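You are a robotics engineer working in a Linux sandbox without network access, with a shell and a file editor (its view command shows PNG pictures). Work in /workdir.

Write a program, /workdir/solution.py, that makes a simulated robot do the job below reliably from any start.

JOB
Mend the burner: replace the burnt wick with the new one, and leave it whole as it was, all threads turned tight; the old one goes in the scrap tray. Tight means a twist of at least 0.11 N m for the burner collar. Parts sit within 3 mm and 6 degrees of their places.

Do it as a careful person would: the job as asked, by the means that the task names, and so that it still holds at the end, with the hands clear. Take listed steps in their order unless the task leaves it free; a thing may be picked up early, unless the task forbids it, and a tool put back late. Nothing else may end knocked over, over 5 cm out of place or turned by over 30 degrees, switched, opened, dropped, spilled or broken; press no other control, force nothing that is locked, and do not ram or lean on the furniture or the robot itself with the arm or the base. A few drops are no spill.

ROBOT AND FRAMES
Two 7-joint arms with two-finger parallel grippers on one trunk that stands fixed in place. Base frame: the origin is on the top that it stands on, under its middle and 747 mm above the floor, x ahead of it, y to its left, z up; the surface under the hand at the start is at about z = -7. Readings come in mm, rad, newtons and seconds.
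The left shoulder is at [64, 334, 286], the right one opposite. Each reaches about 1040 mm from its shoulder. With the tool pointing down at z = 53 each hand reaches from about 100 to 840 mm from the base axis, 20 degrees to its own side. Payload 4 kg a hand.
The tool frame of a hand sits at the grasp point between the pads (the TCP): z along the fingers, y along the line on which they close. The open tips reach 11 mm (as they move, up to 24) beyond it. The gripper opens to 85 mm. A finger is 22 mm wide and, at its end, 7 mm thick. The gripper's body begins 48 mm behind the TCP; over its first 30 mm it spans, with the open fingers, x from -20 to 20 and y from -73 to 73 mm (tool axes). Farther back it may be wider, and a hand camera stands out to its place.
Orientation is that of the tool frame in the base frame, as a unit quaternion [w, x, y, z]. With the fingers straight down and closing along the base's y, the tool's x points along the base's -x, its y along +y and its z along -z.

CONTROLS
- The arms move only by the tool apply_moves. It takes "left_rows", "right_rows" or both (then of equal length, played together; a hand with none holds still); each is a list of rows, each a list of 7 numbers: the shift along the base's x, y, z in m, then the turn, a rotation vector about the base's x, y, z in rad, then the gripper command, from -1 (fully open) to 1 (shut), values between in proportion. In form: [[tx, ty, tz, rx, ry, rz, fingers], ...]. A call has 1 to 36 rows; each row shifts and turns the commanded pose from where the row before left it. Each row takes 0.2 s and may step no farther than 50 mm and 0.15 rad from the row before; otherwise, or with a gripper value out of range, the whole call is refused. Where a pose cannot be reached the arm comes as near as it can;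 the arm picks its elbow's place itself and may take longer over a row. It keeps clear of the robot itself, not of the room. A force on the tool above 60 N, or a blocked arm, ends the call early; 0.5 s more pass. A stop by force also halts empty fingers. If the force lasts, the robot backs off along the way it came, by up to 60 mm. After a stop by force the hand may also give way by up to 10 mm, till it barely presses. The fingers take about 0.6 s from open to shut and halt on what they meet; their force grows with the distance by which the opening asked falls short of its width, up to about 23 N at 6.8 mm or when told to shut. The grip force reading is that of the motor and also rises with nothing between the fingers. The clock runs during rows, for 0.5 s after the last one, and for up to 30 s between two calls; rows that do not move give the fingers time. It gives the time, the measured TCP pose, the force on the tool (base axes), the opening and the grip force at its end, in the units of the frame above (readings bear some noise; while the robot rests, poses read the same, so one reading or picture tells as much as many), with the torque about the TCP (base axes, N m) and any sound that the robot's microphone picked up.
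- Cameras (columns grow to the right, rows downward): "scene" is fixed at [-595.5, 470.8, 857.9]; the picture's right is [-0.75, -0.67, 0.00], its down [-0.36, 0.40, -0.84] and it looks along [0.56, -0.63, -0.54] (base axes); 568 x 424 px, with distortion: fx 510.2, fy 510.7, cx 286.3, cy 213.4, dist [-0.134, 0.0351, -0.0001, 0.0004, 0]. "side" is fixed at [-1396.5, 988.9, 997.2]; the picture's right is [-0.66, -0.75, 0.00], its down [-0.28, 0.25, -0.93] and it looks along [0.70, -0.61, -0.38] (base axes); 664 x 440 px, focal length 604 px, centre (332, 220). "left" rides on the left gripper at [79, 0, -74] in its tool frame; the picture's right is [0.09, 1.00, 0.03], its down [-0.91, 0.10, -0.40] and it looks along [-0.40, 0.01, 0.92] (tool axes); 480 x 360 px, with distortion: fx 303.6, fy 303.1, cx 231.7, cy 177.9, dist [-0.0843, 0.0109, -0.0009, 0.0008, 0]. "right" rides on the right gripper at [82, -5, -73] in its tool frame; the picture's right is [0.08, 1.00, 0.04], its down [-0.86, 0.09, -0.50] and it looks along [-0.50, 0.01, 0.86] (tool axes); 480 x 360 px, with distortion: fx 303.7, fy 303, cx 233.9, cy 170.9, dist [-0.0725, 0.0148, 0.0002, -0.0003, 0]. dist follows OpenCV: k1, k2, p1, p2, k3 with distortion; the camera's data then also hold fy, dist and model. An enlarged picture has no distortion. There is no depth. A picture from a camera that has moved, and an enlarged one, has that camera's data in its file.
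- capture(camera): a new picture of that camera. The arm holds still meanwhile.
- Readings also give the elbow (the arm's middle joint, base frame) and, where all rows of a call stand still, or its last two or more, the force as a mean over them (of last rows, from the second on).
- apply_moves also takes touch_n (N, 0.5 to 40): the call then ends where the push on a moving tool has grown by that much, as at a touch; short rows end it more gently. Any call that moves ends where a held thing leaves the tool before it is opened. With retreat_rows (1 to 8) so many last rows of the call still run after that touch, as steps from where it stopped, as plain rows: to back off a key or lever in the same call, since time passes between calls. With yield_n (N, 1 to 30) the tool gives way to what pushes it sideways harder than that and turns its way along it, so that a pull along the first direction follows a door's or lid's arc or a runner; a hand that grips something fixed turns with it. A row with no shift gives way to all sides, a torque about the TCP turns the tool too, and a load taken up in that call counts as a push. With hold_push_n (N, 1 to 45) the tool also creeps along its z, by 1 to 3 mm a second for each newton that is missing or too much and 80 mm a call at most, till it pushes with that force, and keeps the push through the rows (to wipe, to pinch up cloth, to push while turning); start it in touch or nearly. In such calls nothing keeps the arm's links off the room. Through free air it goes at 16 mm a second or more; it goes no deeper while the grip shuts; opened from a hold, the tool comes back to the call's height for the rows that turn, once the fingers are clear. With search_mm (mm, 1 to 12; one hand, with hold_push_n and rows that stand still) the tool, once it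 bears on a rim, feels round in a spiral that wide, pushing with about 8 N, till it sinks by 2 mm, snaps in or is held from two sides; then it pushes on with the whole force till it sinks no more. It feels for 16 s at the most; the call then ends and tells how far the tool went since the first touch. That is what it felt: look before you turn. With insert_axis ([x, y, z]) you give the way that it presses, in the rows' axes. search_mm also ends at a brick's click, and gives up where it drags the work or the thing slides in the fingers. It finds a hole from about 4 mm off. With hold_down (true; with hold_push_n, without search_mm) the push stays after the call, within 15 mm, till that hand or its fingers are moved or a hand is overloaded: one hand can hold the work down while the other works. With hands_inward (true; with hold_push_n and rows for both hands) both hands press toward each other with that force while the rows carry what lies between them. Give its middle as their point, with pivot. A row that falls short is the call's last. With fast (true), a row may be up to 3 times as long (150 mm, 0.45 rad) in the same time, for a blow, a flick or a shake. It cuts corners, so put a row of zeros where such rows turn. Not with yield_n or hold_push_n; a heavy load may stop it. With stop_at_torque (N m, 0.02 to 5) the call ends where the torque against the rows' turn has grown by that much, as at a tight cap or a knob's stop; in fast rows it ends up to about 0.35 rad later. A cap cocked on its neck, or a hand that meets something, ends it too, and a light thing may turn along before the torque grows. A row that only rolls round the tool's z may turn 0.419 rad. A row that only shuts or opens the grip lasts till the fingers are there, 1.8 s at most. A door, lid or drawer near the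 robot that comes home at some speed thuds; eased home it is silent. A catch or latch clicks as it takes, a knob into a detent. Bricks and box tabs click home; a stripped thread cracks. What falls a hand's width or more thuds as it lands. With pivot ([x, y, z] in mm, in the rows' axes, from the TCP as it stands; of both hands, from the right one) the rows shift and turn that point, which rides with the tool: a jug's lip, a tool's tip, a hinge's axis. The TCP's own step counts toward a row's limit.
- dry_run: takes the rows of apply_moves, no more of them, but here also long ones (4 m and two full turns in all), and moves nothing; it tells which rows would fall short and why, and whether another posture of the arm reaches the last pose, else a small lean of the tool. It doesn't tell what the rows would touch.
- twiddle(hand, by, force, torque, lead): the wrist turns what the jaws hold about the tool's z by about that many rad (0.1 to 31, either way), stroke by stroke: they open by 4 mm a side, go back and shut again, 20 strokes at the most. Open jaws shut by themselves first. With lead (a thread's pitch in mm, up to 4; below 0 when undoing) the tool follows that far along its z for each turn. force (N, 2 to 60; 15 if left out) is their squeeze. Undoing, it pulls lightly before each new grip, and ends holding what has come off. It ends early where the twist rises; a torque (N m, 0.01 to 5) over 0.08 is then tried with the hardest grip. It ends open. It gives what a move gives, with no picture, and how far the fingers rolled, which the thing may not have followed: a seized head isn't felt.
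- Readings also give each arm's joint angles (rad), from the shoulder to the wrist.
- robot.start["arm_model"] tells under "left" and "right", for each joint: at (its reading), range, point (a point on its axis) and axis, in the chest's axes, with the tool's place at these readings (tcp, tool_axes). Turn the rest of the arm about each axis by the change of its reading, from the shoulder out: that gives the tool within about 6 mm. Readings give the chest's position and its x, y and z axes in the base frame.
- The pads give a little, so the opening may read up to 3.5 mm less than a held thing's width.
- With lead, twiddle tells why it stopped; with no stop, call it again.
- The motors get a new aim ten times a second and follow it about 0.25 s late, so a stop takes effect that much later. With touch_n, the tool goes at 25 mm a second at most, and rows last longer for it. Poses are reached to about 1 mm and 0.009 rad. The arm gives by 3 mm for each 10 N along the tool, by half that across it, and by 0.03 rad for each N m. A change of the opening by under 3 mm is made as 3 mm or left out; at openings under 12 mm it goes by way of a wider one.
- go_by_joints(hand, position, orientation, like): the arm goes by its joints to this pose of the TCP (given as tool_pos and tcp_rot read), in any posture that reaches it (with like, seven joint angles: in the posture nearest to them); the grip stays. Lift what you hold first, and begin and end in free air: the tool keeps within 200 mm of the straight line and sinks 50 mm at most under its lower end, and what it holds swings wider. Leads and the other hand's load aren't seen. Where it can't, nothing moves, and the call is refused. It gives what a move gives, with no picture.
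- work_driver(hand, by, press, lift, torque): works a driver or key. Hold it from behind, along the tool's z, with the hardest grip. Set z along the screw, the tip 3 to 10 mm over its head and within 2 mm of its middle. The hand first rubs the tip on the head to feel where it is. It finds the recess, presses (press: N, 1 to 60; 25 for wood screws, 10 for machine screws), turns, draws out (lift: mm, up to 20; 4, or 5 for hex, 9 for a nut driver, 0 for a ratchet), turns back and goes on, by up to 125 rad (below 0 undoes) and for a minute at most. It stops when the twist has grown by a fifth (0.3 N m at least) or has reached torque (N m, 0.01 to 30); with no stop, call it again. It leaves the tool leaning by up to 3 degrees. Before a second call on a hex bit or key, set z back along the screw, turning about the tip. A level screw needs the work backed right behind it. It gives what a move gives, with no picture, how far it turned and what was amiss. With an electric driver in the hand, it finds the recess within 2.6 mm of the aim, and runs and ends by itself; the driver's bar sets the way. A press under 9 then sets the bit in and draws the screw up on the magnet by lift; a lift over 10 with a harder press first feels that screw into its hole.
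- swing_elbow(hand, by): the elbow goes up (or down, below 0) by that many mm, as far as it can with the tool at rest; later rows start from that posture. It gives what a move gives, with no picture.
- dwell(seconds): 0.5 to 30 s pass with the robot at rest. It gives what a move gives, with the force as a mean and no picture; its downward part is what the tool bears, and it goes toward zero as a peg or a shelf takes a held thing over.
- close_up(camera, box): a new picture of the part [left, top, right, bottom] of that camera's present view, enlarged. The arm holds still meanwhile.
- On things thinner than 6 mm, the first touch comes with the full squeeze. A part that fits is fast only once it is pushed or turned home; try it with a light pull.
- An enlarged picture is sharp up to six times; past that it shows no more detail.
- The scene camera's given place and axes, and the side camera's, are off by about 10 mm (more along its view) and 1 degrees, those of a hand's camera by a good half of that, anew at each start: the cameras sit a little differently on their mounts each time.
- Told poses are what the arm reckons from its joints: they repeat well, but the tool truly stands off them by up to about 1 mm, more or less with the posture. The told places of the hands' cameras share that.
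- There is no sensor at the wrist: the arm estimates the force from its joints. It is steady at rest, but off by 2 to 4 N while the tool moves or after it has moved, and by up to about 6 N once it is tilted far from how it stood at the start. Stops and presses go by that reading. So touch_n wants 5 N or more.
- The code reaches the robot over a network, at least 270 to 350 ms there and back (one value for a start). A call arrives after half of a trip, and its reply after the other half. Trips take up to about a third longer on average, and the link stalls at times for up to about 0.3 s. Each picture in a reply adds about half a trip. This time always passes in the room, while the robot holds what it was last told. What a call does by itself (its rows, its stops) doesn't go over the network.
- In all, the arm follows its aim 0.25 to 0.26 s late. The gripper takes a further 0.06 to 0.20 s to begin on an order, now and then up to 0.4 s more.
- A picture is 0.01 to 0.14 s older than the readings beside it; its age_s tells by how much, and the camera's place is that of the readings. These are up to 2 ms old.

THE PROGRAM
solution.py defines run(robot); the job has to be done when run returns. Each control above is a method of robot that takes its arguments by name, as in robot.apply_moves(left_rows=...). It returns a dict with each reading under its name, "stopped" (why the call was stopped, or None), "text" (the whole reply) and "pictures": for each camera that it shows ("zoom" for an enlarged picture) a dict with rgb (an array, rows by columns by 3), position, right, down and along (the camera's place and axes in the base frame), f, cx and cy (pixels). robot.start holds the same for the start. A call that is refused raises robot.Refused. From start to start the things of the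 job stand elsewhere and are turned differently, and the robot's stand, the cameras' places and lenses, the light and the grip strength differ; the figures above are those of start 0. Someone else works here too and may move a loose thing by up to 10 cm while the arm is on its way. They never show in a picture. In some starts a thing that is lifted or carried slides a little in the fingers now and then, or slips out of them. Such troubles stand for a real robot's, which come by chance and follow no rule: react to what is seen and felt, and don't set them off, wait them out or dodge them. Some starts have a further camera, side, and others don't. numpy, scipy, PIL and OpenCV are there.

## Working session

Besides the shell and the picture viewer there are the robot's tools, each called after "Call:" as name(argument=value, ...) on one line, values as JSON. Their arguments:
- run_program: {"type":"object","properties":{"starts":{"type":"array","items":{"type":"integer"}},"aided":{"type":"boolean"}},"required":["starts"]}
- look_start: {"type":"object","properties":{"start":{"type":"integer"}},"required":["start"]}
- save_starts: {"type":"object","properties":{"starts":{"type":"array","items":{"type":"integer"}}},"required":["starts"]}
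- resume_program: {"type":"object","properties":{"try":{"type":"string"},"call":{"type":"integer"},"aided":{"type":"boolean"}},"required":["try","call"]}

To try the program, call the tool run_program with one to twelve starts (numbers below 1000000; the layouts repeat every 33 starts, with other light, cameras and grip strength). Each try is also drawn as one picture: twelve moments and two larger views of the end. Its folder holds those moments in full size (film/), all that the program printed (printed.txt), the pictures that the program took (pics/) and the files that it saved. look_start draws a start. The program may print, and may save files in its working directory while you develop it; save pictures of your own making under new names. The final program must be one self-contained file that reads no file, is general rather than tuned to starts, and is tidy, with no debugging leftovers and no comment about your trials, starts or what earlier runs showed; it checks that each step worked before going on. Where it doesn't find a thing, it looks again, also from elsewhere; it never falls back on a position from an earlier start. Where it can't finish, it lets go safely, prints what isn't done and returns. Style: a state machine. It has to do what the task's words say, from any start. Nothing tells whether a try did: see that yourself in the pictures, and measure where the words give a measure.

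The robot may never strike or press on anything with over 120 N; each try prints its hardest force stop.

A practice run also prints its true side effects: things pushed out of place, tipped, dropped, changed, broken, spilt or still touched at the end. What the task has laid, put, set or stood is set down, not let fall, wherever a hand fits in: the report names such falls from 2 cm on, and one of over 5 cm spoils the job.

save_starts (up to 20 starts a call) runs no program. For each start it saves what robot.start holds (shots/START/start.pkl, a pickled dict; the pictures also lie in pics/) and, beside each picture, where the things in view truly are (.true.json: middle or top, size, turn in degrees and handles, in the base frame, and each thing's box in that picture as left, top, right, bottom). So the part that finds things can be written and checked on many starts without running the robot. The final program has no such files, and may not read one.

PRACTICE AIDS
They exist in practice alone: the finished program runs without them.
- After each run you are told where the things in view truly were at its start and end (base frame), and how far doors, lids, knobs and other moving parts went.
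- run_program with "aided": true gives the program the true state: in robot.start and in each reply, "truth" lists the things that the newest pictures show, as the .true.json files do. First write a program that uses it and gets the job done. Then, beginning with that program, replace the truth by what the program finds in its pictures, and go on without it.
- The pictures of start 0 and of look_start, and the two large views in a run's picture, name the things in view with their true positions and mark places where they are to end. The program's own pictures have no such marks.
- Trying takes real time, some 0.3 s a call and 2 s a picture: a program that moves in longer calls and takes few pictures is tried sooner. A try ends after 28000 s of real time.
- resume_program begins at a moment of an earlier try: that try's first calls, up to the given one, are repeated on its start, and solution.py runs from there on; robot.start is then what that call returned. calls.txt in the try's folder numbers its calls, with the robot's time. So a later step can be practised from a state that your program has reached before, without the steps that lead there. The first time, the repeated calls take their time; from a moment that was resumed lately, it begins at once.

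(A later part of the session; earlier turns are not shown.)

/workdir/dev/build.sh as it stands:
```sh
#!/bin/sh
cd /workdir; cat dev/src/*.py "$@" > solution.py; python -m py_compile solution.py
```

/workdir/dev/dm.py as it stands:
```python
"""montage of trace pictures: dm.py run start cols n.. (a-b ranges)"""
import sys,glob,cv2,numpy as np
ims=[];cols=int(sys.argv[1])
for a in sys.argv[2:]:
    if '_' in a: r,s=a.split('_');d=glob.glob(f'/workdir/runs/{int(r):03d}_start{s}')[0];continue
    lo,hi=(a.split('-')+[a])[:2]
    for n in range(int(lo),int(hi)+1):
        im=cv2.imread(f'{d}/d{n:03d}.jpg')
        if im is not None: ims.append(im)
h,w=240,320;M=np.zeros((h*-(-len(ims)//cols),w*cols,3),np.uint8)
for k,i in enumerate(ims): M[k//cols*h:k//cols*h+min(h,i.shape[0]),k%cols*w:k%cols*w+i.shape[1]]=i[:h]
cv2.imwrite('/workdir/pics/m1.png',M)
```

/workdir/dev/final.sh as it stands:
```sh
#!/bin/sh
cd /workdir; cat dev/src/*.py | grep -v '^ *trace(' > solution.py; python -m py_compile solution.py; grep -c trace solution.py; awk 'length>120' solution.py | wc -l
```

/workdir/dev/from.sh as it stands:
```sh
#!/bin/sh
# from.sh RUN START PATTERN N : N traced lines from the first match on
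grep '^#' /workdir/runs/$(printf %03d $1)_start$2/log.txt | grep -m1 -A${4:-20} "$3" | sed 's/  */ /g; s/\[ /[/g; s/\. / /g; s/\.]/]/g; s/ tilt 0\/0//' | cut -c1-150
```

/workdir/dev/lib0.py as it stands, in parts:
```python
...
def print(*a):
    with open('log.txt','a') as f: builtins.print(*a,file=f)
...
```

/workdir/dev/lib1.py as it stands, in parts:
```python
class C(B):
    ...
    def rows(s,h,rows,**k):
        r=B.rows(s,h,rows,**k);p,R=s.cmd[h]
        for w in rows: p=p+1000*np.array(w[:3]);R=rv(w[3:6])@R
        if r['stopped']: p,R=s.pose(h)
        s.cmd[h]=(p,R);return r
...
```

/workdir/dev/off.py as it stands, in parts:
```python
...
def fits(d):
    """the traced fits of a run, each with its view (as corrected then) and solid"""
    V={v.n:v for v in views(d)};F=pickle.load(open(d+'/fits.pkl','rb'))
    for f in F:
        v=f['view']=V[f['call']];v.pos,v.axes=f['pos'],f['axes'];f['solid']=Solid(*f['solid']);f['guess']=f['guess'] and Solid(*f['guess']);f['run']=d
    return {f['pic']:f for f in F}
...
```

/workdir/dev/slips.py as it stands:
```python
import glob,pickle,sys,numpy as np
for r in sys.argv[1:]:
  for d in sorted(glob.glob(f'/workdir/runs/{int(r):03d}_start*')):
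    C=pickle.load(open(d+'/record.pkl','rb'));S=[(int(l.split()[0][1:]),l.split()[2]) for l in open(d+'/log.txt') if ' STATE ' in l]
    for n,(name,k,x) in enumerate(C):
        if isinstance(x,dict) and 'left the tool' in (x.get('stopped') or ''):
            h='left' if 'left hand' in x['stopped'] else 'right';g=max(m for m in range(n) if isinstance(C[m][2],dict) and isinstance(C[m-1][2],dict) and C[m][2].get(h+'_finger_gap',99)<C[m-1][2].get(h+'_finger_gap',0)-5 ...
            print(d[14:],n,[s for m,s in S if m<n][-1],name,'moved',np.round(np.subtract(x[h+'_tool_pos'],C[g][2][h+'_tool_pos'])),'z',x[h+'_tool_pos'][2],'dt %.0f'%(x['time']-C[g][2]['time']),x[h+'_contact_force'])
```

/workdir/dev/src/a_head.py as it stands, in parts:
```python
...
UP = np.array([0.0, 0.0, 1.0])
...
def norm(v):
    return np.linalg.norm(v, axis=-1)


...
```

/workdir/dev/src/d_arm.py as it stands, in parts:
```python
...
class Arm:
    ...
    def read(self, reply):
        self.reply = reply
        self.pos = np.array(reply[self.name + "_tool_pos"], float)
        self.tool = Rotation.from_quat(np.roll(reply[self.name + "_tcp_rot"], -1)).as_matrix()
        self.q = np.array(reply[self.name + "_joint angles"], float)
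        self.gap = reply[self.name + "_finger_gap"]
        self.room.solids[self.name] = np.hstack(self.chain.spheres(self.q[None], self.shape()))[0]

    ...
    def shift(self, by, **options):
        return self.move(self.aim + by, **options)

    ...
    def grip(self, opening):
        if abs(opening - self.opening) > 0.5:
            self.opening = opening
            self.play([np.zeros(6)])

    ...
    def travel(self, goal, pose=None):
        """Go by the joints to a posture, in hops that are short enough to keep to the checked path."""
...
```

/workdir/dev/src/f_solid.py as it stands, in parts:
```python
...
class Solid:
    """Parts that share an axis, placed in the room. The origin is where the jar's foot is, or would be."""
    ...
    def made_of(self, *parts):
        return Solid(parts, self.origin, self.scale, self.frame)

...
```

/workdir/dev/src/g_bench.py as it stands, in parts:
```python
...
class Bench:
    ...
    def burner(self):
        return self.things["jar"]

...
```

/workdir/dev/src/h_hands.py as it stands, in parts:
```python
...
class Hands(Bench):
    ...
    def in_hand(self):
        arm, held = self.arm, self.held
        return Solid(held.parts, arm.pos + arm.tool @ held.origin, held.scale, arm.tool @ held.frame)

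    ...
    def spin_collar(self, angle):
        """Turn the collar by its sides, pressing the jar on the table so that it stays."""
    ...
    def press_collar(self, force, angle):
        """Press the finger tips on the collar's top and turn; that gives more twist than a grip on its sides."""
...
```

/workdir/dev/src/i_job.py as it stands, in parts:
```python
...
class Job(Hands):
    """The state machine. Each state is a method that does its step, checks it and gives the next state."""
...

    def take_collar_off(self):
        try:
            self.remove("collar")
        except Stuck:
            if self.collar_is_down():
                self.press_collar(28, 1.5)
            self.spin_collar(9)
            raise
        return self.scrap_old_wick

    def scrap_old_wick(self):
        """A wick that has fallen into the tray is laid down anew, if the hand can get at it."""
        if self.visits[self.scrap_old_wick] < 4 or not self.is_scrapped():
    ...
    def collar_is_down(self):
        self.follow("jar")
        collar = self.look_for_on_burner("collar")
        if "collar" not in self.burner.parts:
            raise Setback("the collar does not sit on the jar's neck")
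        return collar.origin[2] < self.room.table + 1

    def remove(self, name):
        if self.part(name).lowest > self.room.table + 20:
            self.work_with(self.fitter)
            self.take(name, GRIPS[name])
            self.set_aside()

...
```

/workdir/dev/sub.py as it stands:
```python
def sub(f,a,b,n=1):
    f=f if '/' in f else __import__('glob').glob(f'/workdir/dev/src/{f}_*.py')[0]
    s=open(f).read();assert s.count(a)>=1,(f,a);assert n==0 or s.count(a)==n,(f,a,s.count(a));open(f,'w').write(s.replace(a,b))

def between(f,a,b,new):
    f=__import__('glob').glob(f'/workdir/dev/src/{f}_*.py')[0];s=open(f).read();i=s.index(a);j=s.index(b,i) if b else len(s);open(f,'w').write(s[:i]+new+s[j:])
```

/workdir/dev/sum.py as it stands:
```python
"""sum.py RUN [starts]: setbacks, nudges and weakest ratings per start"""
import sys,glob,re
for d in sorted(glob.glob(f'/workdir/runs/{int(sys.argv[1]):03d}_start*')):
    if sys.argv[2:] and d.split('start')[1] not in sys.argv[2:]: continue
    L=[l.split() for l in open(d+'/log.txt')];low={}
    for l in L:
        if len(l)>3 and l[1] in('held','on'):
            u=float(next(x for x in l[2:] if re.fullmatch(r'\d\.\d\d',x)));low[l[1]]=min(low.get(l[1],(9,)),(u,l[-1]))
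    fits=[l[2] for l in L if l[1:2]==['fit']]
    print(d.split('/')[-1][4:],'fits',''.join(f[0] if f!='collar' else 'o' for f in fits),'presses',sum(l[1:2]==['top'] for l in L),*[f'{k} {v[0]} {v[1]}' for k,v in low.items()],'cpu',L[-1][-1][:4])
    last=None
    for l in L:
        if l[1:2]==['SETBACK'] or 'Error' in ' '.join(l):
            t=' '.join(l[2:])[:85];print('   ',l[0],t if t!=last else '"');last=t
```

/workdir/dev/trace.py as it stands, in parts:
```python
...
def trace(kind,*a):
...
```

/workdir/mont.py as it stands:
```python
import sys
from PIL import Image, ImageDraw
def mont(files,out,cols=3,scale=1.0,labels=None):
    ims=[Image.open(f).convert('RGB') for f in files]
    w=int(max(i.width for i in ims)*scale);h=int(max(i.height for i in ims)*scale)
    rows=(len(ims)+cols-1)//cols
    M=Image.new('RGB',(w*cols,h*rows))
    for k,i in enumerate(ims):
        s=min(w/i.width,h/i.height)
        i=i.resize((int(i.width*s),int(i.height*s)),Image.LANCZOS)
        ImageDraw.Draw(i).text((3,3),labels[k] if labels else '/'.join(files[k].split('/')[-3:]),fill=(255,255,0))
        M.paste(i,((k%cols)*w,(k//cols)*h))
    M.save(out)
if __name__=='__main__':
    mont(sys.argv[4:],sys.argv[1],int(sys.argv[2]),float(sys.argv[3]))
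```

```bash
cd /workdir; ls runs/039_start102; ls runs/039_start102/pics | grep png | tr '\n' ' ' | cut -c1-2500; echo; sed -n '200,204p' runs/039_start102/calls.txt | cut -c1-250
```

```text
calls.txt
film
film.png
pics
printed.txt
solution.py
000_left.png 000_right.png 000_scene.png 000_side.png 013_left.png 015_left.png 017_left.png 018_zoom.png 020_zoom.png 021_zoom.png 022_zoom.png 023_zoom.png 025_zoom.png 026_zoom.png 027_zoom.png 031_left.png 033_left.png 035_left.png 036_zoom.png 038_zoom.png 043_left.png 045_left.png 047_left.png 051_left.png 053_left.png 055_left.png 058_zoom.png 061_zoom.png 064_zoom.png 066_zoom.png 069_zoom.png 072_zoom.png 074_zoom.png 077_zoom.png 081_zoom.png 086_zoom.png 089_left.png 092_left.png 094_left.png 098_left.png 100_left.png 102_left.png 103_zoom.png 110_left.png 112_left.png 114_left.png 120_left.png 122_left.png 124_left.png 131_left.png 133_left.png 136_left.png 140_left.png 142_left.png 144_left.png 148_left.png 150_left.png 152_left.png 156_left.png 158_left.png 160_left.png 161_zoom.png 167_zoom.png 175_left.png 181_zoom.png 191_zoom.png 196_zoom.png 202_zoom.png 204_zoom.png 206_zoom.png 214_zoom.png 219_zoom.png 225_zoom.png 227_zoom.png 229_zoom.png 237_zoom.png 242_zoom.png 245_zoom.png 247_zoom.png 253_zoom.png 265_zoom.png 276_zoom.png 287_zoom.png 298_zoom.png 304_zoom.png 312_left.png 314_left.png 316_left.png 317_zoom.png 320_zoom.png 322_zoom.png 327_left.png 329_left.png 331_left.png 334_left.png 336_left.png 338_left.png 342_zoom.png 348_zoom.png 353_zoom.png 354_zoom.png 356_zoom.png 368_zoom.png 383_left.png 385_left.png 387_left.png 388_zoom.png 390_zoom.png 392_zoom.png 395_left.png 397_left.png 400_left.png 403_zoom.png 409_zoom.png 414_zoom.png 415_zoom.png 419_zoom.png 430_zoom.png 446_left.png 448_left.png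 450_left.png 451_zoom.png 453_zoom.png 456_zoom.png 459_left.png 461_left.png 463_left.png 466_zoom.png 472_zoom.png 477_zoom.png 478_zoom.png 481_zoom.png 492_zoom.png 507_left.png 509_left.png 511_left.png 512_zoom.png 514_zoom.png 516_zoom.png 519_left.png 521_left.png 523_left.png 526_zoom.png 533_zoom.png 538_zoom.png 539_zoom.png 541_zoom.png 552_zoom.png 563_zoom.png 577_left.png 579_left.png 581_left.png 582_zoom.png 584_zoom.png 587_zoom.png 590_left.png 592_left.png 594_left.png 597_zoom.png 603_zoom.png 608_zoom.png 609_zoom.png 611_zoom.png 623_zoom.png 633_zoom.png 648_left.png 650_left.png 652_left.png 653_zoom.png 655_zoom.png 657_zoom.png 660_left.png 662_left.png 664_left.png 667_zoom.png 673_zoom.png 678_zoom.png 679_zoom.png 682_zoom.png 693_zoom.png 703_zoom.png 

200 411.9 s apply_moves
201 412.2 s close_up
202 415.5 s go_by_joints
203 418.2 s go_by_joints
204 421.0 s go_by_joints
```

View /workdir/runs/039_start102/film.png

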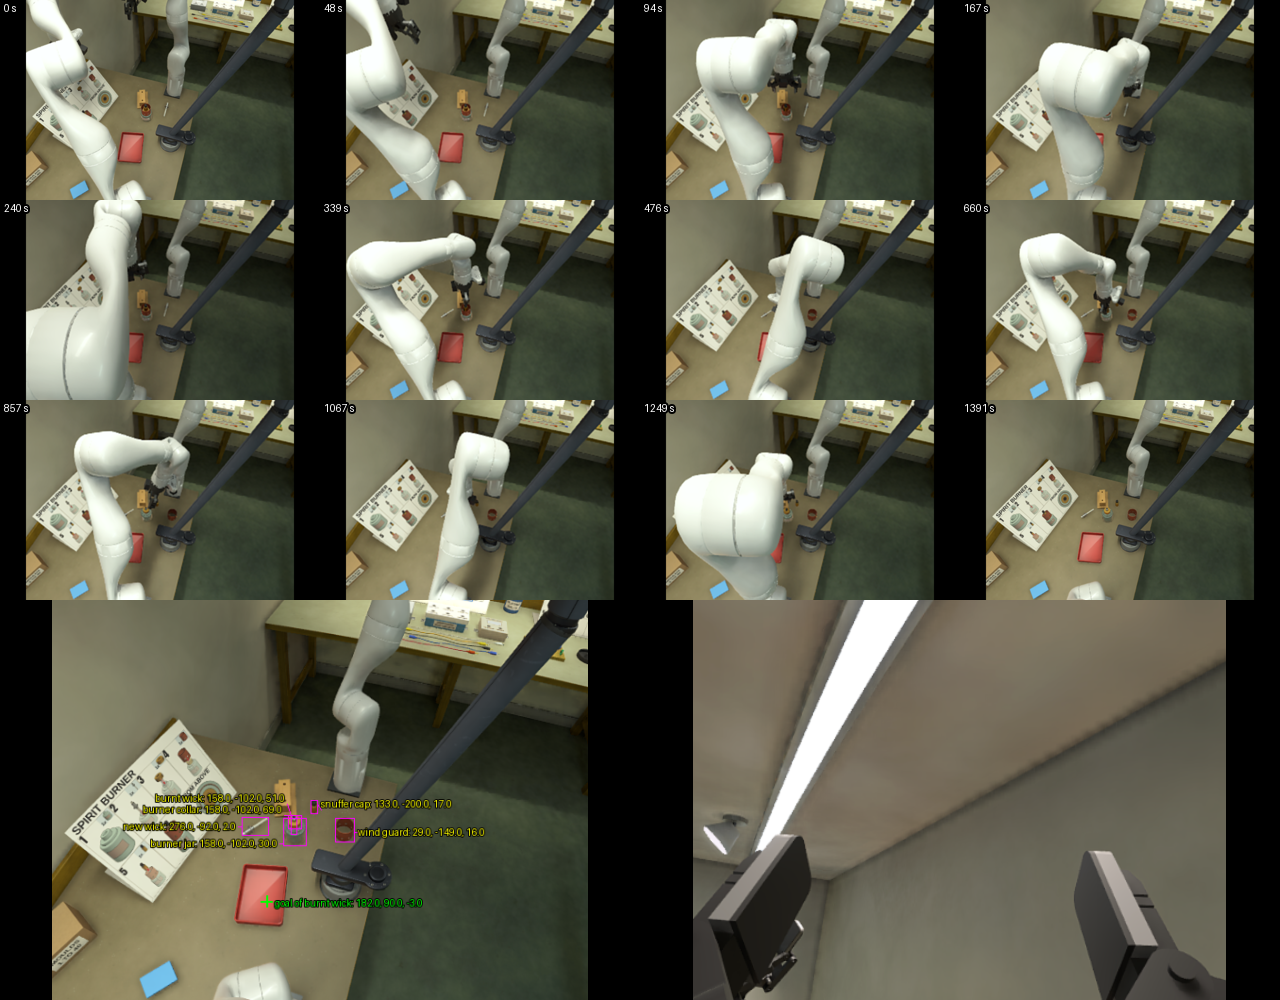

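```bash
cd /workdir && P=runs/039_start102/pics; python mont.py pics/m1.png 4 0.5 $P/253_zoom.png $P/287_zoom.png $P/298_zoom.png $P/304_zoom.png $P/342_zoom.png $P/348_zoom.png $P/353_zoom.png $P/354_zoom.png $P/409_zoom.png $P/472_zoom.png $P/533_zoom.png $P/673_zoom.png; python -c "
import cv2;print(cv2.imread('pics/m1.png').shape)"; cat $P/348_zoom.json | cut -c1-600; awk 'NR>265&&NR<345{printf "%s:%s ",$1,substr($4,1,4)}' runs/039_start102/calls.txt
```

```text
(537, 960, 3)
{"position": [85.4, -100.2, 171.4], "right": [-0.0774, 0.9963, 0.0378], "down": [0.9153, 0.056, 0.3989], "along": [0.3953, 0.0654, -0.9162], "f": 477.7, "cx": 291.7, "cy": 111.7, "age_s": 0.036}
266:appl 267:appl 268:go_b 269:appl 270:capt 271:appl 272:capt 273:appl 274:capt 275:clos 276:go_b 277:clos 278:go_b 279:clos 280:go_b 281:go_b 282:go_b 283:appl 284:capt 285:appl 286:capt 287:appl 288:capt 289:go_b 290:appl 291:capt 292:appl 293:capt 294:appl 295:capt 296:appl 297:go_b 298:clos 299:appl 300:appl 301:appl 302:appl 303:appl 304:clos 305:appl 306:appl 307:appl 308:appl 309:clos 310:clos 311:appl 312:clos 313:appl 314:appl 315:appl 316:appl 317:appl 318:appl 319:appl 320:appl 321:appl 322:appl 323:clos 324:appl 325:appl 326:appl 327:appl 328:appl 329:appl 330:appl 331:appl 332:appl 333:appl 334:appl 335:go_b 336:appl 337:capt 338:appl 339:capt 340:appl 341:capt 342:clos 343:go_b 344:clos 
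```

View /workdir/pics/m1.png

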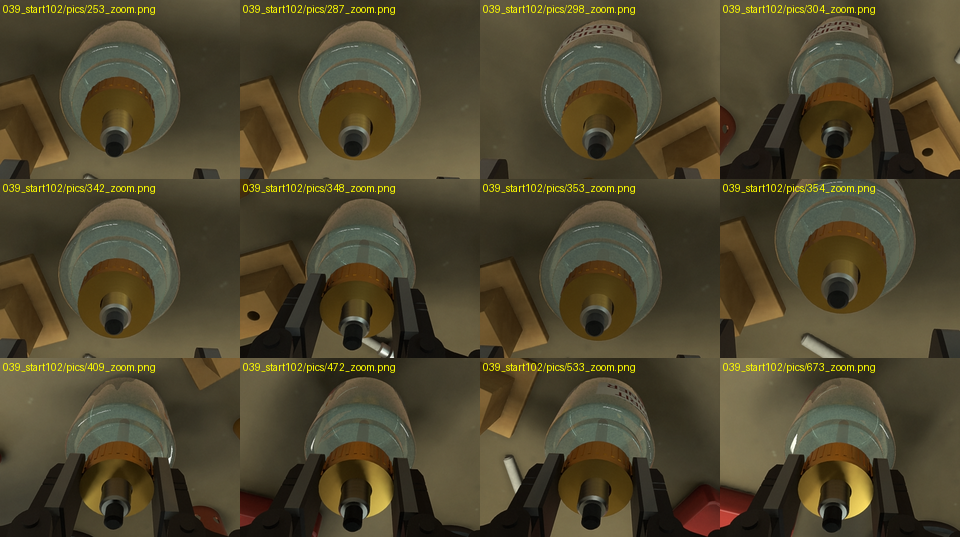

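```bash
cd /workdir && sed -n '254,270p' runs/039_start102/calls.txt | tr '\n' ';'; cat > solution.py <<'E'
def run(robot):
    print(robot.start.get("stopped"), {k:v for k,v in robot.start.items() if k.startswith('left_') and 'joint' not in k})
    r=robot.capture(camera="left")
    for t in r["truth"]:
        if t["name"] in("burner jar","burner collar","burnt wick"): print({k:v for k,v in t.items() if k in('name','centre','yaw','tilt','foot_top_z')})
E
```

```text
254 557.3 s apply_moves;255 559.1 s apply_moves;256 559.4 s close_up;257 560.7 s apply_moves;258 563.9 s apply_moves;259 565.5 s apply_moves;260 566.8 s apply_moves;261 568.4 s apply_moves;262 568.7 s close_up;263 572.0 s apply_moves;264 573.2 s apply_moves;265 574.3 s apply_moves;266 576.1 s apply_moves;267 577.5 s apply_moves;268 580.3 s go_by_joints;269 581.4 s apply_moves;270 581.7 s capture;
```

Call:
resume_program(try="039_start102", call=263, aided=true)

```text
start 102: the program ran to its end; ended at 573 s after 1 calls; force stops 0; side effects: none; picture: runs/040_start102/film.png
truly, at the start (base frame, mm): burner jar middle [166.0, -105.0, 30.0], turned -179.0 degrees; new wick middle [73.0, -181.0, 2.0], turned 2.0 degrees; wind guard middle [166.0, -105.0, 72.0], turned -179.0 degrees; snuffer cap middle [166.0, -105.0, 96.0], turned -179.0 degrees; burner collar middle [166.0, -105.0, 64.0], turned -179.0 degrees; scrap tray top [182.0, 90.0, -3.0], turned -77.0 degrees; leaflet middle [501.0, -12.0, 117.0], turned -100.0 degrees
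truly, at the end (base frame, mm): burner jar middle [166.0, -105.0, 30.0], turned -166.0 degrees; new wick middle [276.0, -92.0, 2.0], turned 150.0 degrees; wind guard middle [29.0, -149.0, 16.0], turned -179.0 degrees; snuffer cap middle [132.0, -200.0, 17.0], turned 151.0 degrees; burner collar middle [166.0, -105.0, 69.0], turned 127.0 degrees; burnt wick middle [166.0, -105.0, 51.0], turned -167.0 degrees; scrap tray top [182.0, 90.0, -3.0], turned -77.0 degrees; wick stand middle [226.0, -208.0, 15.0], turned -69.0 degrees; scrap tray middle [182.0, 90.0, 6.0], turned -77.0 degrees; leaflet middle [501.0, -12.0, 117.0], turned -100.0 degrees
stopped in row 12 (left hand): the held thing left the tool; the commanded pose is now the measured one {'left_tool_pos': [165.4, -105.3, 135.4], 'left_tcp_rot': [0.001, 0.793, 0.609, 0.0], 'left_contact_force': [-0.9, -1.0, -0.3], 'left_ft_torque': [0.28, -0.09, -0.1], 'left_finger_gap': 25.9, 'left_gripper_force': 0.1, 'left_elbow': [-24.9, 80.1, 614.0]}
{'name': 'burner jar', 'centre': [166.0, -105.0, 30.0], 'yaw': -166.0, 'tilt': 0, 'foot_top_z': [-7.0, 67.0]}
{'name': 'burner collar', 'centre': [166.0, -105.0, 69.0], 'yaw': 127.0, 'tilt': 0, 'foot_top_z': [61.0, 76.0]}
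{'name': 'burnt wick', 'centre': [166.0, -105.0, 51.0], 'yaw': -167.0, 'tilt': 0, 'foot_top_z': [6.0, 96.0]}
```

```bash
cd /workdir && cat > solution.py <<'E'
def run(robot):
    def tell(tag,r0):
        r=robot.capture(camera="left");T={t["name"]:t for t in r["truth"]}
        j,c=T["burner jar"],T["burner collar"]
        print(tag,r0.get("stopped") and r0["stopped"][:60],'z',r0['left_tool_pos'][2],'F',r0['left_contact_force'][2],'gap',r0['left_finger_gap'],'jar',j['foot_top_z'][0],j['yaw'],'col',c['foot_top_z'],c['yaw'],c['tilt'],'rel',(c['yaw']-j['yaw'])%360)
    def mv(tag,rows,**k): tell(tag,robot.apply_moves(left_rows=rows,**k))
    tell('lifted',robot.start)
    mv('down',[[0,0,-.001,0,0,0,1]]*7)
    mv('push12',[[0]*6+[1]]*3+[[0,0,0,0,0,.2,1]]*2,hold_push_n=12)
    mv('push6',[[0]*6+[1]]*3+[[0,0,0,0,0,.2,1]]*3,hold_push_n=6)
    mv('ease',[[0]*6+[1]]*4,hold_push_n=1)
    mv('cw8',[[0]*6+[1]]*3+[[0,0,0,0,0,-.2,1]]*8,hold_push_n=8)
    mv('ccw',[[0]*6+[1]]*3+[[0,0,0,0,0,.2,1]]*6,hold_push_n=6)
    mv('ccw',[[0]*6+[1]]*3+[[0,0,0,0,0,.2,1]]*6,hold_push_n=6)
    mv('ease',[[0]*6+[1]]*4,hold_push_n=1)
    mv('lift',[[0,0,.002,0,0,0,1]]*5)
E
```

```text
(no output)
```

Call:
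resume_program(try="039_start102", call=303, aided=true)

```text
start 102: the program ran to its end; ended at 667 s after 19 calls; force stops 0; side effects: lamp collar is still touched; picture: runs/041_start102/film.png
truly, at the start (base frame, mm): burner jar middle [166.0, -105.0, 30.0], turned -179.0 degrees; new wick middle [73.0, -181.0, 2.0], turned 2.0 degrees; wind guard middle [166.0, -105.0, 72.0], turned -179.0 degrees; snuffer cap middle [166.0, -105.0, 96.0], turned -179.0 degrees; burner collar middle [166.0, -105.0, 64.0], turned -179.0 degrees; scrap tray top [182.0, 90.0, -3.0], turned -77.0 degrees; leaflet middle [501.0, -12.0, 117.0], turned -100.0 degrees
truly, at the end (base frame, mm): burner jar middle [165.0, -104.0, 30.0], turned -118.0 degrees; new wick middle [276.0, -92.0, 2.0], turned 150.0 degrees; wind guard middle [29.0, -149.0, 16.0], turned -179.0 degrees; snuffer cap middle [132.0, -200.0, 17.0], turned 151.0 degrees; burner collar middle [164.0, -104.0, 81.0], turned -137.0 degrees; burnt wick middle [165.0, -104.0, 51.0], turned -119.0 degrees; scrap tray top [182.0, 90.0, -3.0], turned -77.0 degrees; wick stand middle [226.0, -208.0, 15.0], turned -69.0 degrees; scrap tray middle [182.0, 90.0, 6.0], turned -77.0 degrees; leaflet middle [501.0, -12.0, 117.0], turned -100.0 degrees
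lifted None z 92.1 F -2.0 gap 34.4 jar 1.0 -166.0 col [69.0, 84.0] 127.0 0 rel 293.0
down None z 84.9 F -1.4 gap 34.4 jar -6.0 -166.0 col [62.0, 77.0] 127.0 0 rel 293.0
push12 None z 83.8 F 7.9 gap 33.7 jar -7.0 -153.0 col [61.0, 76.0] 144.0 0 rel 297.0
push6 None z 83.8 F 2.6 gap 33.7 jar -7.0 -118.0 col [61.0, 76.0] 178.0 0 rel 296.0
ease None z 84.0 F -1.6 gap 33.7 jar -7.0 -118.0 col [62.0, 77.0] 178.0 0 rel 296.0
cw8 None z 83.3 F 6.0 gap 33.7 jar -7.0 -123.0 col [61.0, 76.0] 86.0 0 rel 209.0
ccw None z 83.6 F 2.3 gap 33.7 jar -7.0 -119.0 col [61.0, 76.0] 155.0 0 rel 274.0
ccw None z 81.8 F 0.2 gap 33.7 jar -7.0 -118.0 col [62.0, 77.0] -137.0 0 rel 341.0
ease None z 83.6 F 0.1 gap 33.7 jar -7.0 -118.0 col [64.0, 79.0] -137.0 0 rel 341.0
lift None z 92.6 F 0.2 gap 33.7 jar -7.0 -118.0 col [73.0, 88.0] -137.0 0 rel 341.0
```

```bash
cd /workdir/dev && cat > /tmp/e4.py <<'E'
from sub import *
sub('i','''    def take_collar_off(self):
        try:
            self.remove("collar")
        except Stuck:
            if self.collar_is_down():
                self.press_collar(28, 1.5)
            self.spin_collar(9)
            raise
''','''    def take_collar_off(self):
        """A collar that is still tight needs more twist. One that has caught higher up is turned in, then out again."""
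        try:
            self.remove("collar")
        except Stuck:
            if self.collar_is_down():
                self.press_collar(28, 1.5)
            else:
                self.spin_collar(-2.3)
            self.spin_collar(9.3)
            raise
''')
E
PYTHONPATH=. python /tmp/e4.py; ./final.sh; cd ..; python dev/slips.py 32 33 34 35 37 38 2>&1 | cut -c1-200 | tail -40
```

```text
0
0
033_start11 183 take_guard_off apply_moves moved [-88. 159. -18.] z 68.1 dt 18 [-0.4, 1.1, -0.7]
033_start17 396 put_new_wick_in apply_moves moved [-0.  0. 55.] z 78.2 dt 4 [-0.2, 1.7, -0.8]
033_start5 491 put_cap_on apply_moves moved [ 0.  0. 20.] z 74.2 dt 2 [-0.3, -2.9, -2.1]
034_start11 522 tighten_collar apply_moves moved [-2. -4. -7.] z 88.8 dt 12 [1.1, 2.8, 2.7]
034_start15 404 put_new_wick_in go_by_joints moved [ 73.  23. 110.] z 129.4 dt 14 [-0.3, 0.2, -0.3]
035_start13 335 put_new_wick_in apply_moves moved [ 0. -0. 47.] z 73.4 dt 3 [-1.4, 0.5, -2.9]
035_start27 323 put_collar_on apply_moves moved [-0. -0. 62.] z 85.5 dt 4 [-0.1, -0.2, -1.6]
037_start51 173 take_guard_off apply_moves moved [90. 13. 56.] z 143.2 dt 11 [-0.8, -1.0, 0.8]
037_start52 529 put_collar_on apply_moves moved [ 0. -1. 30.] z 46.9 dt 2 [-2.6, 1.2, -0.7]
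037_start65 155 lay_new_wick_ready go_by_joints moved [-15.  62.  81.] z 102.6 dt 11 [0.5, -0.2, 0.0]
037_start65 216 lay_new_wick_ready go_by_joints moved [103. -57.  83.] z 105.1 dt 8 [1.0, 1.6, 0.5]
037_start65 272 lay_new_wick_ready go_by_joints moved [ 42. -97.  81.] z 102.8 dt 8 [-0.6, 0.6, 0.9]
038_start52 300 put_new_wick_in go_by_joints moved [ 112. -177.  151.] z 168.6 dt 11 [-3.2, 0.4, 1.8]
038_start64 640 put_guard_on apply_moves moved [-0. -0. 52.] z 89.7 dt 3 [0.8, -1.4, -2.7]
038_start78 385 scrap_old_wick apply_moves moved [ 0. -0. 30.] z 56.5 dt 2 [0.2, -3.8, -0.9]
```

```bash
cd /workdir && cat > dev/drop2.py <<'E'


# ================= dev only: lose the load at moments like those of the real slips, to practise the recovery
class Dropper:
    def __init__(s, rec):
        s.rec=rec;s.Refused=rec.Refused;s.start=rec.start;s.job=None;s.left=3;s.last=None;s.mode=None;s.busy=False
        s.rng=np.random.default_rng(int(abs(sum(rec.start['right_tool_pos'])*10)+1000*rec.start['pictures']['left']['f']))
    def drop(s):
        j=s.job;m=j.arm;s.left-=1;s.last=j.handled;s.mode=None
        trace('DROP',j.handled,j.in_hand().middle-j.burner.origin)
        o=m.opening;m.grip(j.width+6);m.opening=o;s.rec.dwell(seconds=0.6);s.busy=False
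        r=dict(s.rec.apply_moves(**{m.name+'_rows':[[0]*6+[float(1-2*o/85)]]}));r['stopped']='dev drop';return r
    def __getattr__(s, name):
        f=getattr(s.rec,name)
        def call(**k):
            j=s.job
            if s.busy or not(j and j.held and s.left and j.handled!='jar'): return f(**k)
            m=j.arm;rows=k.get(m.name+'_rows')
            if rows and traceback.extract_stack()[-4].name=='take' and len(rows)>4 and rows[0][2]>0:
                s.mode=s.rng.choice(['lift','hop'],p=[.5,.5]) if j.handled!=s.last and s.rng.random()<0.4 else None
                if s.mode=='lift':
                    s.busy=True;m.shift(sum(r[2] for r in rows)*1000*s.rng.uniform(.35,1)*UP,step=4);return s.drop()
            if name=='go_by_joints' and s.mode=='hop':
                s.busy=True;q=m.q+(np.array(k['like'])-m.q)*min(s.rng.uniform(.1,1.3),1);m.travel(q);return s.drop()
            return f(**k)
        return call
def _inner_run(robot):
    d=Dropper(robot);d.job=Job(d);d.job.run()
E
dev/build.sh dev/rec.py dev/trace.py
```

```text
(no output)
```

Call:
run_program(starts=[102], aided=true)

```text
start 102: the program ran to its end; ended at 1756 s after 884 calls; force stops 0; side effects: none; picture: runs/042_start102/film.png
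truly, at the start (base frame, mm): burner jar middle [166.0, -105.0, 30.0], turned -179.0 degrees; new wick middle [73.0, -181.0, 2.0], turned 2.0 degrees; wind guard middle [166.0, -105.0, 72.0], turned -179.0 degrees; snuffer cap middle [166.0, -105.0, 96.0], turned -179.0 degrees; burner collar middle [166.0, -105.0, 64.0], turned -179.0 degrees; scrap tray top [182.0, 90.0, -3.0], turned -77.0 degrees; leaflet middle [501.0, -12.0, 117.0], turned -100.0 degrees
truly, at the end (base frame, mm): burner jar middle [166.0, -105.0, 30.0], turned -177.0 degrees; new wick middle [166.0, -105.0, 51.0], turned 94.0 degrees; wind guard middle [166.0, -105.0, 72.0], turned -19.0 degrees; snuffer cap middle [166.0, -105.0, 95.0], turned -179.0 degrees; burner collar middle [166.0, -105.0, 64.0], turned 88.0 degrees; burnt wick middle [181.0, 106.0, 7.0], turned -150.0 degrees; scrap tray top [182.0, 90.0, -3.0], turned -77.0 degrees
The burner is mended and the burnt wick lies in the scrap tray.
```

```bash
cd /workdir && python dev/sum.py 42; grep -E "lifted|STATE" runs/042_start102/log.txt | cut -c1-60 | tr '\n' ';'; dev/build.sh dev/rec.py dev/trace.py dev/drop2.py
```

```text
start102 fits noggggggggggggggggggc presses 1 held 0.65 d62 on 0.77 d66 cpu 236.
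    #262 take_collar_off stopped in row 11 (left hand): the held thing left the tool; the comm
    #340 take_collar_off the collar does not come off the jar
    #557 put_guard_on stopped in row 30 (left hand): the held thing left the tool; the command
    #604 put_guard_on the guard is not where it was
    #643 "
#0 STATE make_room left t 0.0 cpu 0;#6 STATE look_round left t 0.9 cpu 1;#45 STATE measure left t 76.9 cpu 28;#124 STATE choose_arm left t 234.8 cpu 52;#124 STATE lay_new_wick_ready left t 234.8 cpu 57;#157 STATE take_cap_off left t 316.7 cpu 72;#167  lifted? 0.72 0.42;#178 STATE take_guard_off left t 355.3 cpu 74;#188  lifted? 0.65 0.38;#199 STATE see_how_jar_stands left t 394.5 cpu 77;#209 STATE unscrew_collar left t 422.9 cpu 79;#253 STATE take_collar_off left t 543.2 cpu 83;#261  lifted? 0.66 0.39;#294 STATE take_collar_off left t 604.2 cpu 99;#303  lifted? 0.36 0.62;#362 STATE take_collar_off left t 757.5 cpu 120;#371  lifted? 0.60 0.41;#382 STATE scrap_old_wick left t 801.6 cpu 123;#392  lifted? 0.59 0.28;#412 STATE put_new_wick_in left t 852.9 cpu 126;#441 STATE put_collar_on left t 923.0 cpu 129;#464 STATE run_collar_down left t 971.5 cpu 132;#507 STATE tighten_collar left t 1083.9 cpu 137;#531 STATE turn_burner_back left t 1141.8 cpu 140;#548 STATE put_guard_on left t 1180.3 cpu 145;#591 STATE put_guard_on left t 1245.3 cpu 162;#630 STATE put_guard_on left t 1313.0 cpu 185;#670 STATE put_guard_on left t 1379.8 cpu 205;#827 STATE put_cap_on left t 1647.1 cpu 223;#849 STATE put_burner_back left t 1691.6 cpu 226;#849 STATE check_work left t 1691.6 cpu 226;#880 STATE clear_hands left t 1742.1 cpu 237;
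```

```bash
cd /workdir && dev/from.sh 42 102 "STATE put_guard" 75 | cut -c1-130
```

```text
#548 STATE put_guard_on left t 1180.3 cpu 145
#552 see guard 1 [28 -147 17] 0.91 err [-0.6 1.6 0.8] d86
#556 grip guard 1.5
#557 SETBACK put_guard_on stopped in row 30 (left hand): the held thing left the tool; the commanded pose is now the
#568 see jar 3 [165 -103 45] 0.49 err [-1 1.6 0.9] d87
#576 see guard 1 [101 -151 20] 0.44 err [0.2 4.1 -0.1] tilt 90/90 d88
#584 see guard 1 [98 -150 20] 0.49 err [-2.8 4.6 -0.1] tilt 90/90 d89
#591 arms [(np.float64(1.0), 'left'), (np.float64(2.4), 'right')]
#591 STATE put_guard_on left t 1245.3 cpu 162
#601 see guard 1 [98 -150 20] 0.48 err [-2.6 4.6 -0.1] tilt 90/90 d90
#604 see guard 1 [101 -151 20] 0.23 err [-0.5 4.2 -0.1] tilt 90/90 d91
#604 SETBACK put_guard_on the guard is not where it was
#615 see jar 3 [165 -104 45] 0.50 err [-0.8 0.9 0.9] d92
#623 see guard 1 [98 -151 20] 0.48 err [-2.5 4.3 -0.1] tilt 90/90 d93
#630 arms [(np.float64(1.1), 'left'), (np.float64(2.7), 'right')]
#630 STATE put_guard_on left t 1313.0 cpu 185
#640 see guard 1 [101 -151 20] 0.40 err [-0.2 3.8 -0.1] tilt 90/90 d94
#643 see guard 1 [100 -149 20] 0.20 err [-0.9 6.5 -0.1] tilt 90/90 d95
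#643 SETBACK put_guard_on the guard is not where it was
#654 see jar 3 [165 -104 45] 0.50 err [-0.9 1.5 0.9] d96
#663 see guard 1 [101 -153 20] 0.70 err [-0 1.7 -0.1] tilt 90/90 d97
#670 arms [(np.float64(1.2), 'left'), (np.float64(2.5), 'right')]
#670 STATE put_guard_on left t 1379.8 cpu 205
#680 see guard 1 [101 -154 20] 0.63 err [-0.2 1.5 -0.1] tilt 90/90 d98
#684 see guard 1 [101 -154 20] 0.59 err [0.1 1.3 -0.1] tilt 90/90 d99
#688 grip guard 0.8
#690 held guard 0.85 [0.7 0.6 -0.7] 0.2 err [-0.4 1.2 0.5] tilt 90/90 d100
#696 held guard 0.91 [-0.6 -0.1 -0 ] -0.3 err [0.1 1.3 0.6] tilt 90/90 d101
#699 down ('guard',) [-0.3 -0.2 0.6] [-0.6 -0.4 1.5]
#703 see guard 1 [293 -53 20] 0.66 err [-0.5 0.6 -0.1] tilt 90/90 d102
#706 see guard 1 [293 -53 20] 0.76 err [-0.6 1.5 -0.1] tilt 90/90 d103
#710 grip guard 1.2
#712 held guard 0.83 [0.4 0.9 -0.2] 0.1 err [-0.3 1.9 0.1] tilt 90/90 d104
#715 held guard 0.77 [0.3 -0.3 -0.8] -0.2 err [1.6 -0.3 1.4] tilt 180/0 d105
#717 see jar 3 [166 -105 45] 0.64 err [0.5 -0 0.9] d106
#722 fit guard [0 0 0] [0.5 -0 6.5] [-1.9 -1.3 1.5]
#724 held guard 0.74 [-0.2 -0 0.4] 0.1 err [1.3 0.2 1.4] tilt 180/0 d107
#728 fit guard [1.2 0 0 ] [1.3 -0.2 6.2] [-1 -1.2 0.9]
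#730 held guard 0.75 [0.1 0.1 0 ] 0.0 err [1.3 -0 1.5] tilt 180/0 d108
#734 fit guard [0.6 1 0 ] [0.5 1.1 6.3] [-1.3 -2 0.7]
#736 held guard 0.76 [0.2 0.2 -0.1] 0.0 err [1.8 -0.6 0.6] tilt 180/0 d109
#740 fit guard [-0.6 1 0 ] [-0.3 0.9 6.2] [-1.2 -1.7 0.6]
#742 held guard 0.75 [-0.2 0.2 -0.4] 0.0 err [1.6 -0.6 0.7] tilt 180/0 d110
#746 fit guard [-1.2 0 0 ] [-1.2 -0.4 6.7] [-0.6 -1.7 -0.6]
#748 held guard 0.75 [-0 -0.4 0.1] 0.0 err [1.6 0.2 0.8] tilt 180/0 d111
#752 fit guard [-0.6 -1 0 ] [-0.3 -0.8 6.5] [-1.2 -2.3 1.4]
#754 held guard 0.76 [0.1 0.3 0.4] 0.0 err [2 0.1 1.5] tilt 180/0 d112
#758 fit guard [0.6 -1 0 ] [0.5 -1.2 6.2] [-1.5 -2.1 1.4]
#760 held guard 0.75 [0.1 -0.1 -0.4] 0.0 err [1.8 0.2 1.3] tilt 180/0 d113
#764 fit guard [2.3 0.6 0 ] [2.3 0.1 6.6] [-1.2 -1.7 2 ]
#766 held guard 0.74 [-0.5 -0.3 0.5] -0.0 err [1.1 -0.2 0.7] tilt 180/0 d114
#770 fit guard [1.7 1.7 0 ] [2.3 1.4 6.2] [-0.9 -2 3 ]
#772 held guard 0.77 [0.2 0.6 -0.1] -0.0 err [1.7 -0.5 0.5] tilt 180/0 d115
#776 fit guard [0.6 2.3 0 ] [0.8 1.9 6.3] [-0.5 -1.6 1.8]
#778 held guard 0.75 [0.4 -0.3 -0.6] -0.0 err [1.4 -0.1 0.6] tilt 180/0 d116
#782 fit guard [-0.6 2.3 0 ] [-0.8 1.9 6.6] [-1.3 -1.9 2.3]
#784 held guard 0.76 [-0.7 0.4 -0.4] 0.0 err [1 -0.4 0.8] tilt 180/0 d117
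#788 fit guard [-1.7 1.7 0 ] [-1.9 1.1 7.3] [-0.9 -1.5 1.6]
#790 held guard 0.75 [0.7 -0.2 0.8] 0.0 err [0.8 -0 0.5] tilt 180/0 d118
#794 fit guard [-2.3 0.6 0 ] [-2.2 0.4 6.1] [-0.1 -2.7 1.4]
#796 held guard 0.73 [-0.1 -0 -0 ] -0.0 err [1.9 0 0.6] tilt 180/0 d119
#800 fit guard [-2.3 -0.6 0 ] [-2 -0.8 6.3] [0.5 -2.2 0.8]
#802 held guard 0.75 [-0.4 0.2 -0.7] 0.0 err [0.9 -0.2 0.9] tilt 180/0 d120
#806 fit guard [-1.7 -1.7 0 ] [-2 -2.3 6.9] [0 -2.2 -0.1]
#808 held guard 0.74 [0.4 -0.3 0.6] -0.0 err [1.9 -0.4 1.1] tilt 180/0 d121
#812 fit guard [-0.6 -2.3 0 ] [-0.8 -2.7 6.3] [-0.9 -1.8 -0.3]
#814 held guard 0.75 [-0.2 -0.1 0.3] 0.1 err [1.1 -0.1 0.7] tilt 180/0 d122
#818 fit guard [0.6 -2.3 0 ] [0.6 -2.7 6.2] [-1.2 -1 0.3]
#820 held guard 0.77 [-0.2 0.4 -0.4] 0.0 err [0.9 -0.4 0.9] tilt 180/0 d123
#822 fit guard [1.7 -1.7 0 ] [1.8 -1.7 0.3] [-1.2 -1.3 0.9]
#826 see jar 4 [167 -105 45] 0.56 err [1.2 -0 0.9] d124
#827 on guard 0.91 [-1 0.1 -0.4] 0.2 err [0.2 0.1 0.7] tilt 180/0 d125
#827 STATE put_cap_on left t 1647.1 cpu 223
#831 see cap 1 [133 -200 18] 0.86 err [-0.3 -0.5 1.1] d126
#835 grip cap -0.2
#837 held cap 0.83 [-0.1 0.4 -0 ] 0.1 err [-0.3 -0.4 1.3] d127
```

```bash
cd /workdir && python dev/dm.py 4 42_102 88 89 91 94 95 97 99 104; cat > /tmp/rel.py <<'E'
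exec(open('/workdir/dev/off.py').read())
R={}
for d in sorted(glob.glob('/workdir/runs/03[5678]_start*')+glob.glob('/workdir/runs/042*')):
    F=pickle.load(open(d+'/fits.pkl','rb'));L=open(d+'/log.txt').read()
    import re
    first=[int(x) for x in re.findall(r'#(\d+) +fit [a-z ]+\[0\. 0\. 0\.\]',L)]
    for n in first:
        G=[f for f in F if f['call']<n];seen,held=G[-1],G[-2]
        stored=[f for f in G[:-2] if f['solid'][0][0]=='jar'][-1]
        err=lambda f:(Solid(*f['solid']).made_of(f['solid'][0][0]).middle-f['truth']['centre'])[:2]
        R.setdefault(held['solid'][0][0],[]).append((norm(err(stored)-err(held)),norm(err(seen)-err(held)),norm((err(seen)+err(stored))/2-err(held)),seen['u']))
for k,v in R.items(): v=np.array(v);print(k,len(v),'rms stored/seen/avg',np.sqrt((v[:,:3]**2).mean(0)),'max',v[:,:3].max(0),'min support',v[:,3].min().round(2))
E
python /tmp/rel.py
```

```text
Traceback (most recent call last):
  File "/tmp/rel.py", line 4, in <module>
    F=pickle.load(open(d+'/fits.pkl','rb'));L=open(d+'/log.txt').read()
                  ~~~~^^^^^^^^^^^^^^^^^^^^
FileNotFoundError: [Errno 2] No such file or directory: '/workdir/runs/037_start64/fits.pkl'
```

View /workdir/pics/m1.png

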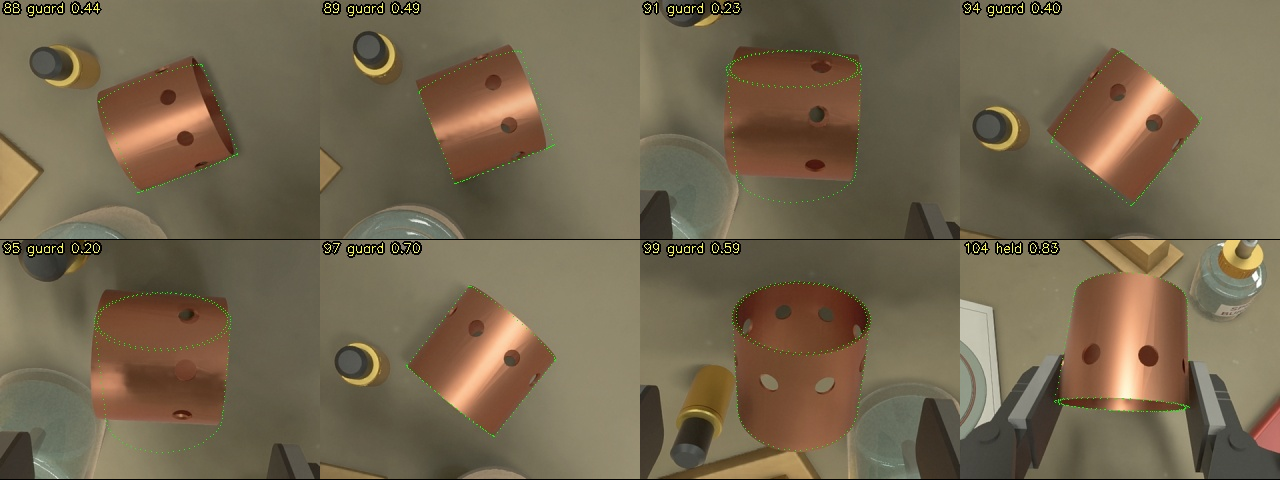

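```bash
cd /workdir; sed -i "s|^    F=pickle|    if not os.path.exists(d+'/fits.pkl'): continue\n    F=pickle|" /tmp/rel.py; python /tmp/rel.py; grep -hE "(see|held) (collar|guard|cap).*tilt (9|8|1)[0-9]+/" runs/03*/log.txt | wc -l; grep -E "see (collar|guard|cap).*tilt (9|8|1)[0-9]+/" runs/03*/log.txt | awk '{print substr($1,6,11),$3,$(NF-1)}' | sort | uniq -c
```

```text
new wick 41 rms stored/seen/avg [27.36 27.68 27.51] max [144.08 147.65 145.87] min support 0.42
collar 48 rms stored/seen/avg [13.79 14.04 13.91] max [95.33 97.12 96.22] min support 0.45
guard 37 rms stored/seen/avg [15.95 15.95 15.95] max [96.9  96.92 96.91] min support 0.5
cap 37 rms stored/seen/avg [16.83 16.81 16.82] max [102.24 102.14 102.19] min support 0.53
299
     38 036_start11 cap 105/0
     29 036_start11 cap 105/90
      4 036_start11 collar 103/0
     14 036_start11 collar 180/0
      5 036_start2/ collar 90/90
      4 036_start20 guard 90/90
      2 036_start25 collar 172/0
      5 036_start28 collar 90/0
      9 036_start28 collar 90/90
      2 038_start64 guard 90/0
     11 038_start64 guard 90/90
```

```bash
cd /workdir && sed -i 's|v=np.array(v);|v=np.array(v);v=v[v[:,0]<6];|' /tmp/rel.py; python /tmp/rel.py; grep "on guard" runs/038_start64/log.txt | cut -c1-120; grep -E "see collar.*tilt (180|172|90)/" runs/036_start{11,25,2,28}/log.txt | awk '{print substr($1,10,7),$(NF-1),$NF}' | tr '\n' ';'
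```

```text
new wick 39 rms stored/seen/avg [1.82 1.65 1.63] max [5.04 4.54 4.79] min support 0.42
collar 47 rms stored/seen/avg [0.9  0.75 0.75] max [1.68 1.58 1.4 ] min support 0.45
guard 36 rms stored/seen/avg [0.84 0.75 0.76] max [3.05 2.13 2.09] min support 0.5
cap 36 rms stored/seen/avg [0.79 0.78 0.76] max [1.54 1.83 1.69] min support 0.53
#747  on guard 0.83 [ 0.1 -0.1 -0.1] 0.2 err [0.5 0.7 0.7] tilt 180/0 d137
#802  on guard 0.93 [ 0.2 -0.3 -0.4] 0.2 err [0.6 0.5 0.5] tilt 180/0 d146
start11 180/0 d162;start11 180/0 d163;start11 180/0 d188;start11 180/0 d189;start11 180/0 d214;start11 180/0 d215;start11 180/0 d234;start11 180/0 d259;start11 180/0 d260;start11 180/0 d286;start11 180/0 d287;start11 180/0 d312;start11 180/0 d313;start11 180/0 d337;start25 172/0 d45;start25 172/0 d46;start2/ 90/90 d49;start2/ 90/90 d75;start2/ 90/90 d76;start2/ 90/90 d79;start2/ 90/90 d80;start28 90/90 d67;start28 90/90 d68;start28 90/90 d69;start28 90/0 d70;start28 90/0 d71;start28 90/0 d72;start28 90/0 d83;start28 90/0 d84;start28 90/90 d86;start28 90/90 d87;start28 90/90 d88;start28 90/90 d89;start28 90/90 d92;start28 90/90 d93;
```

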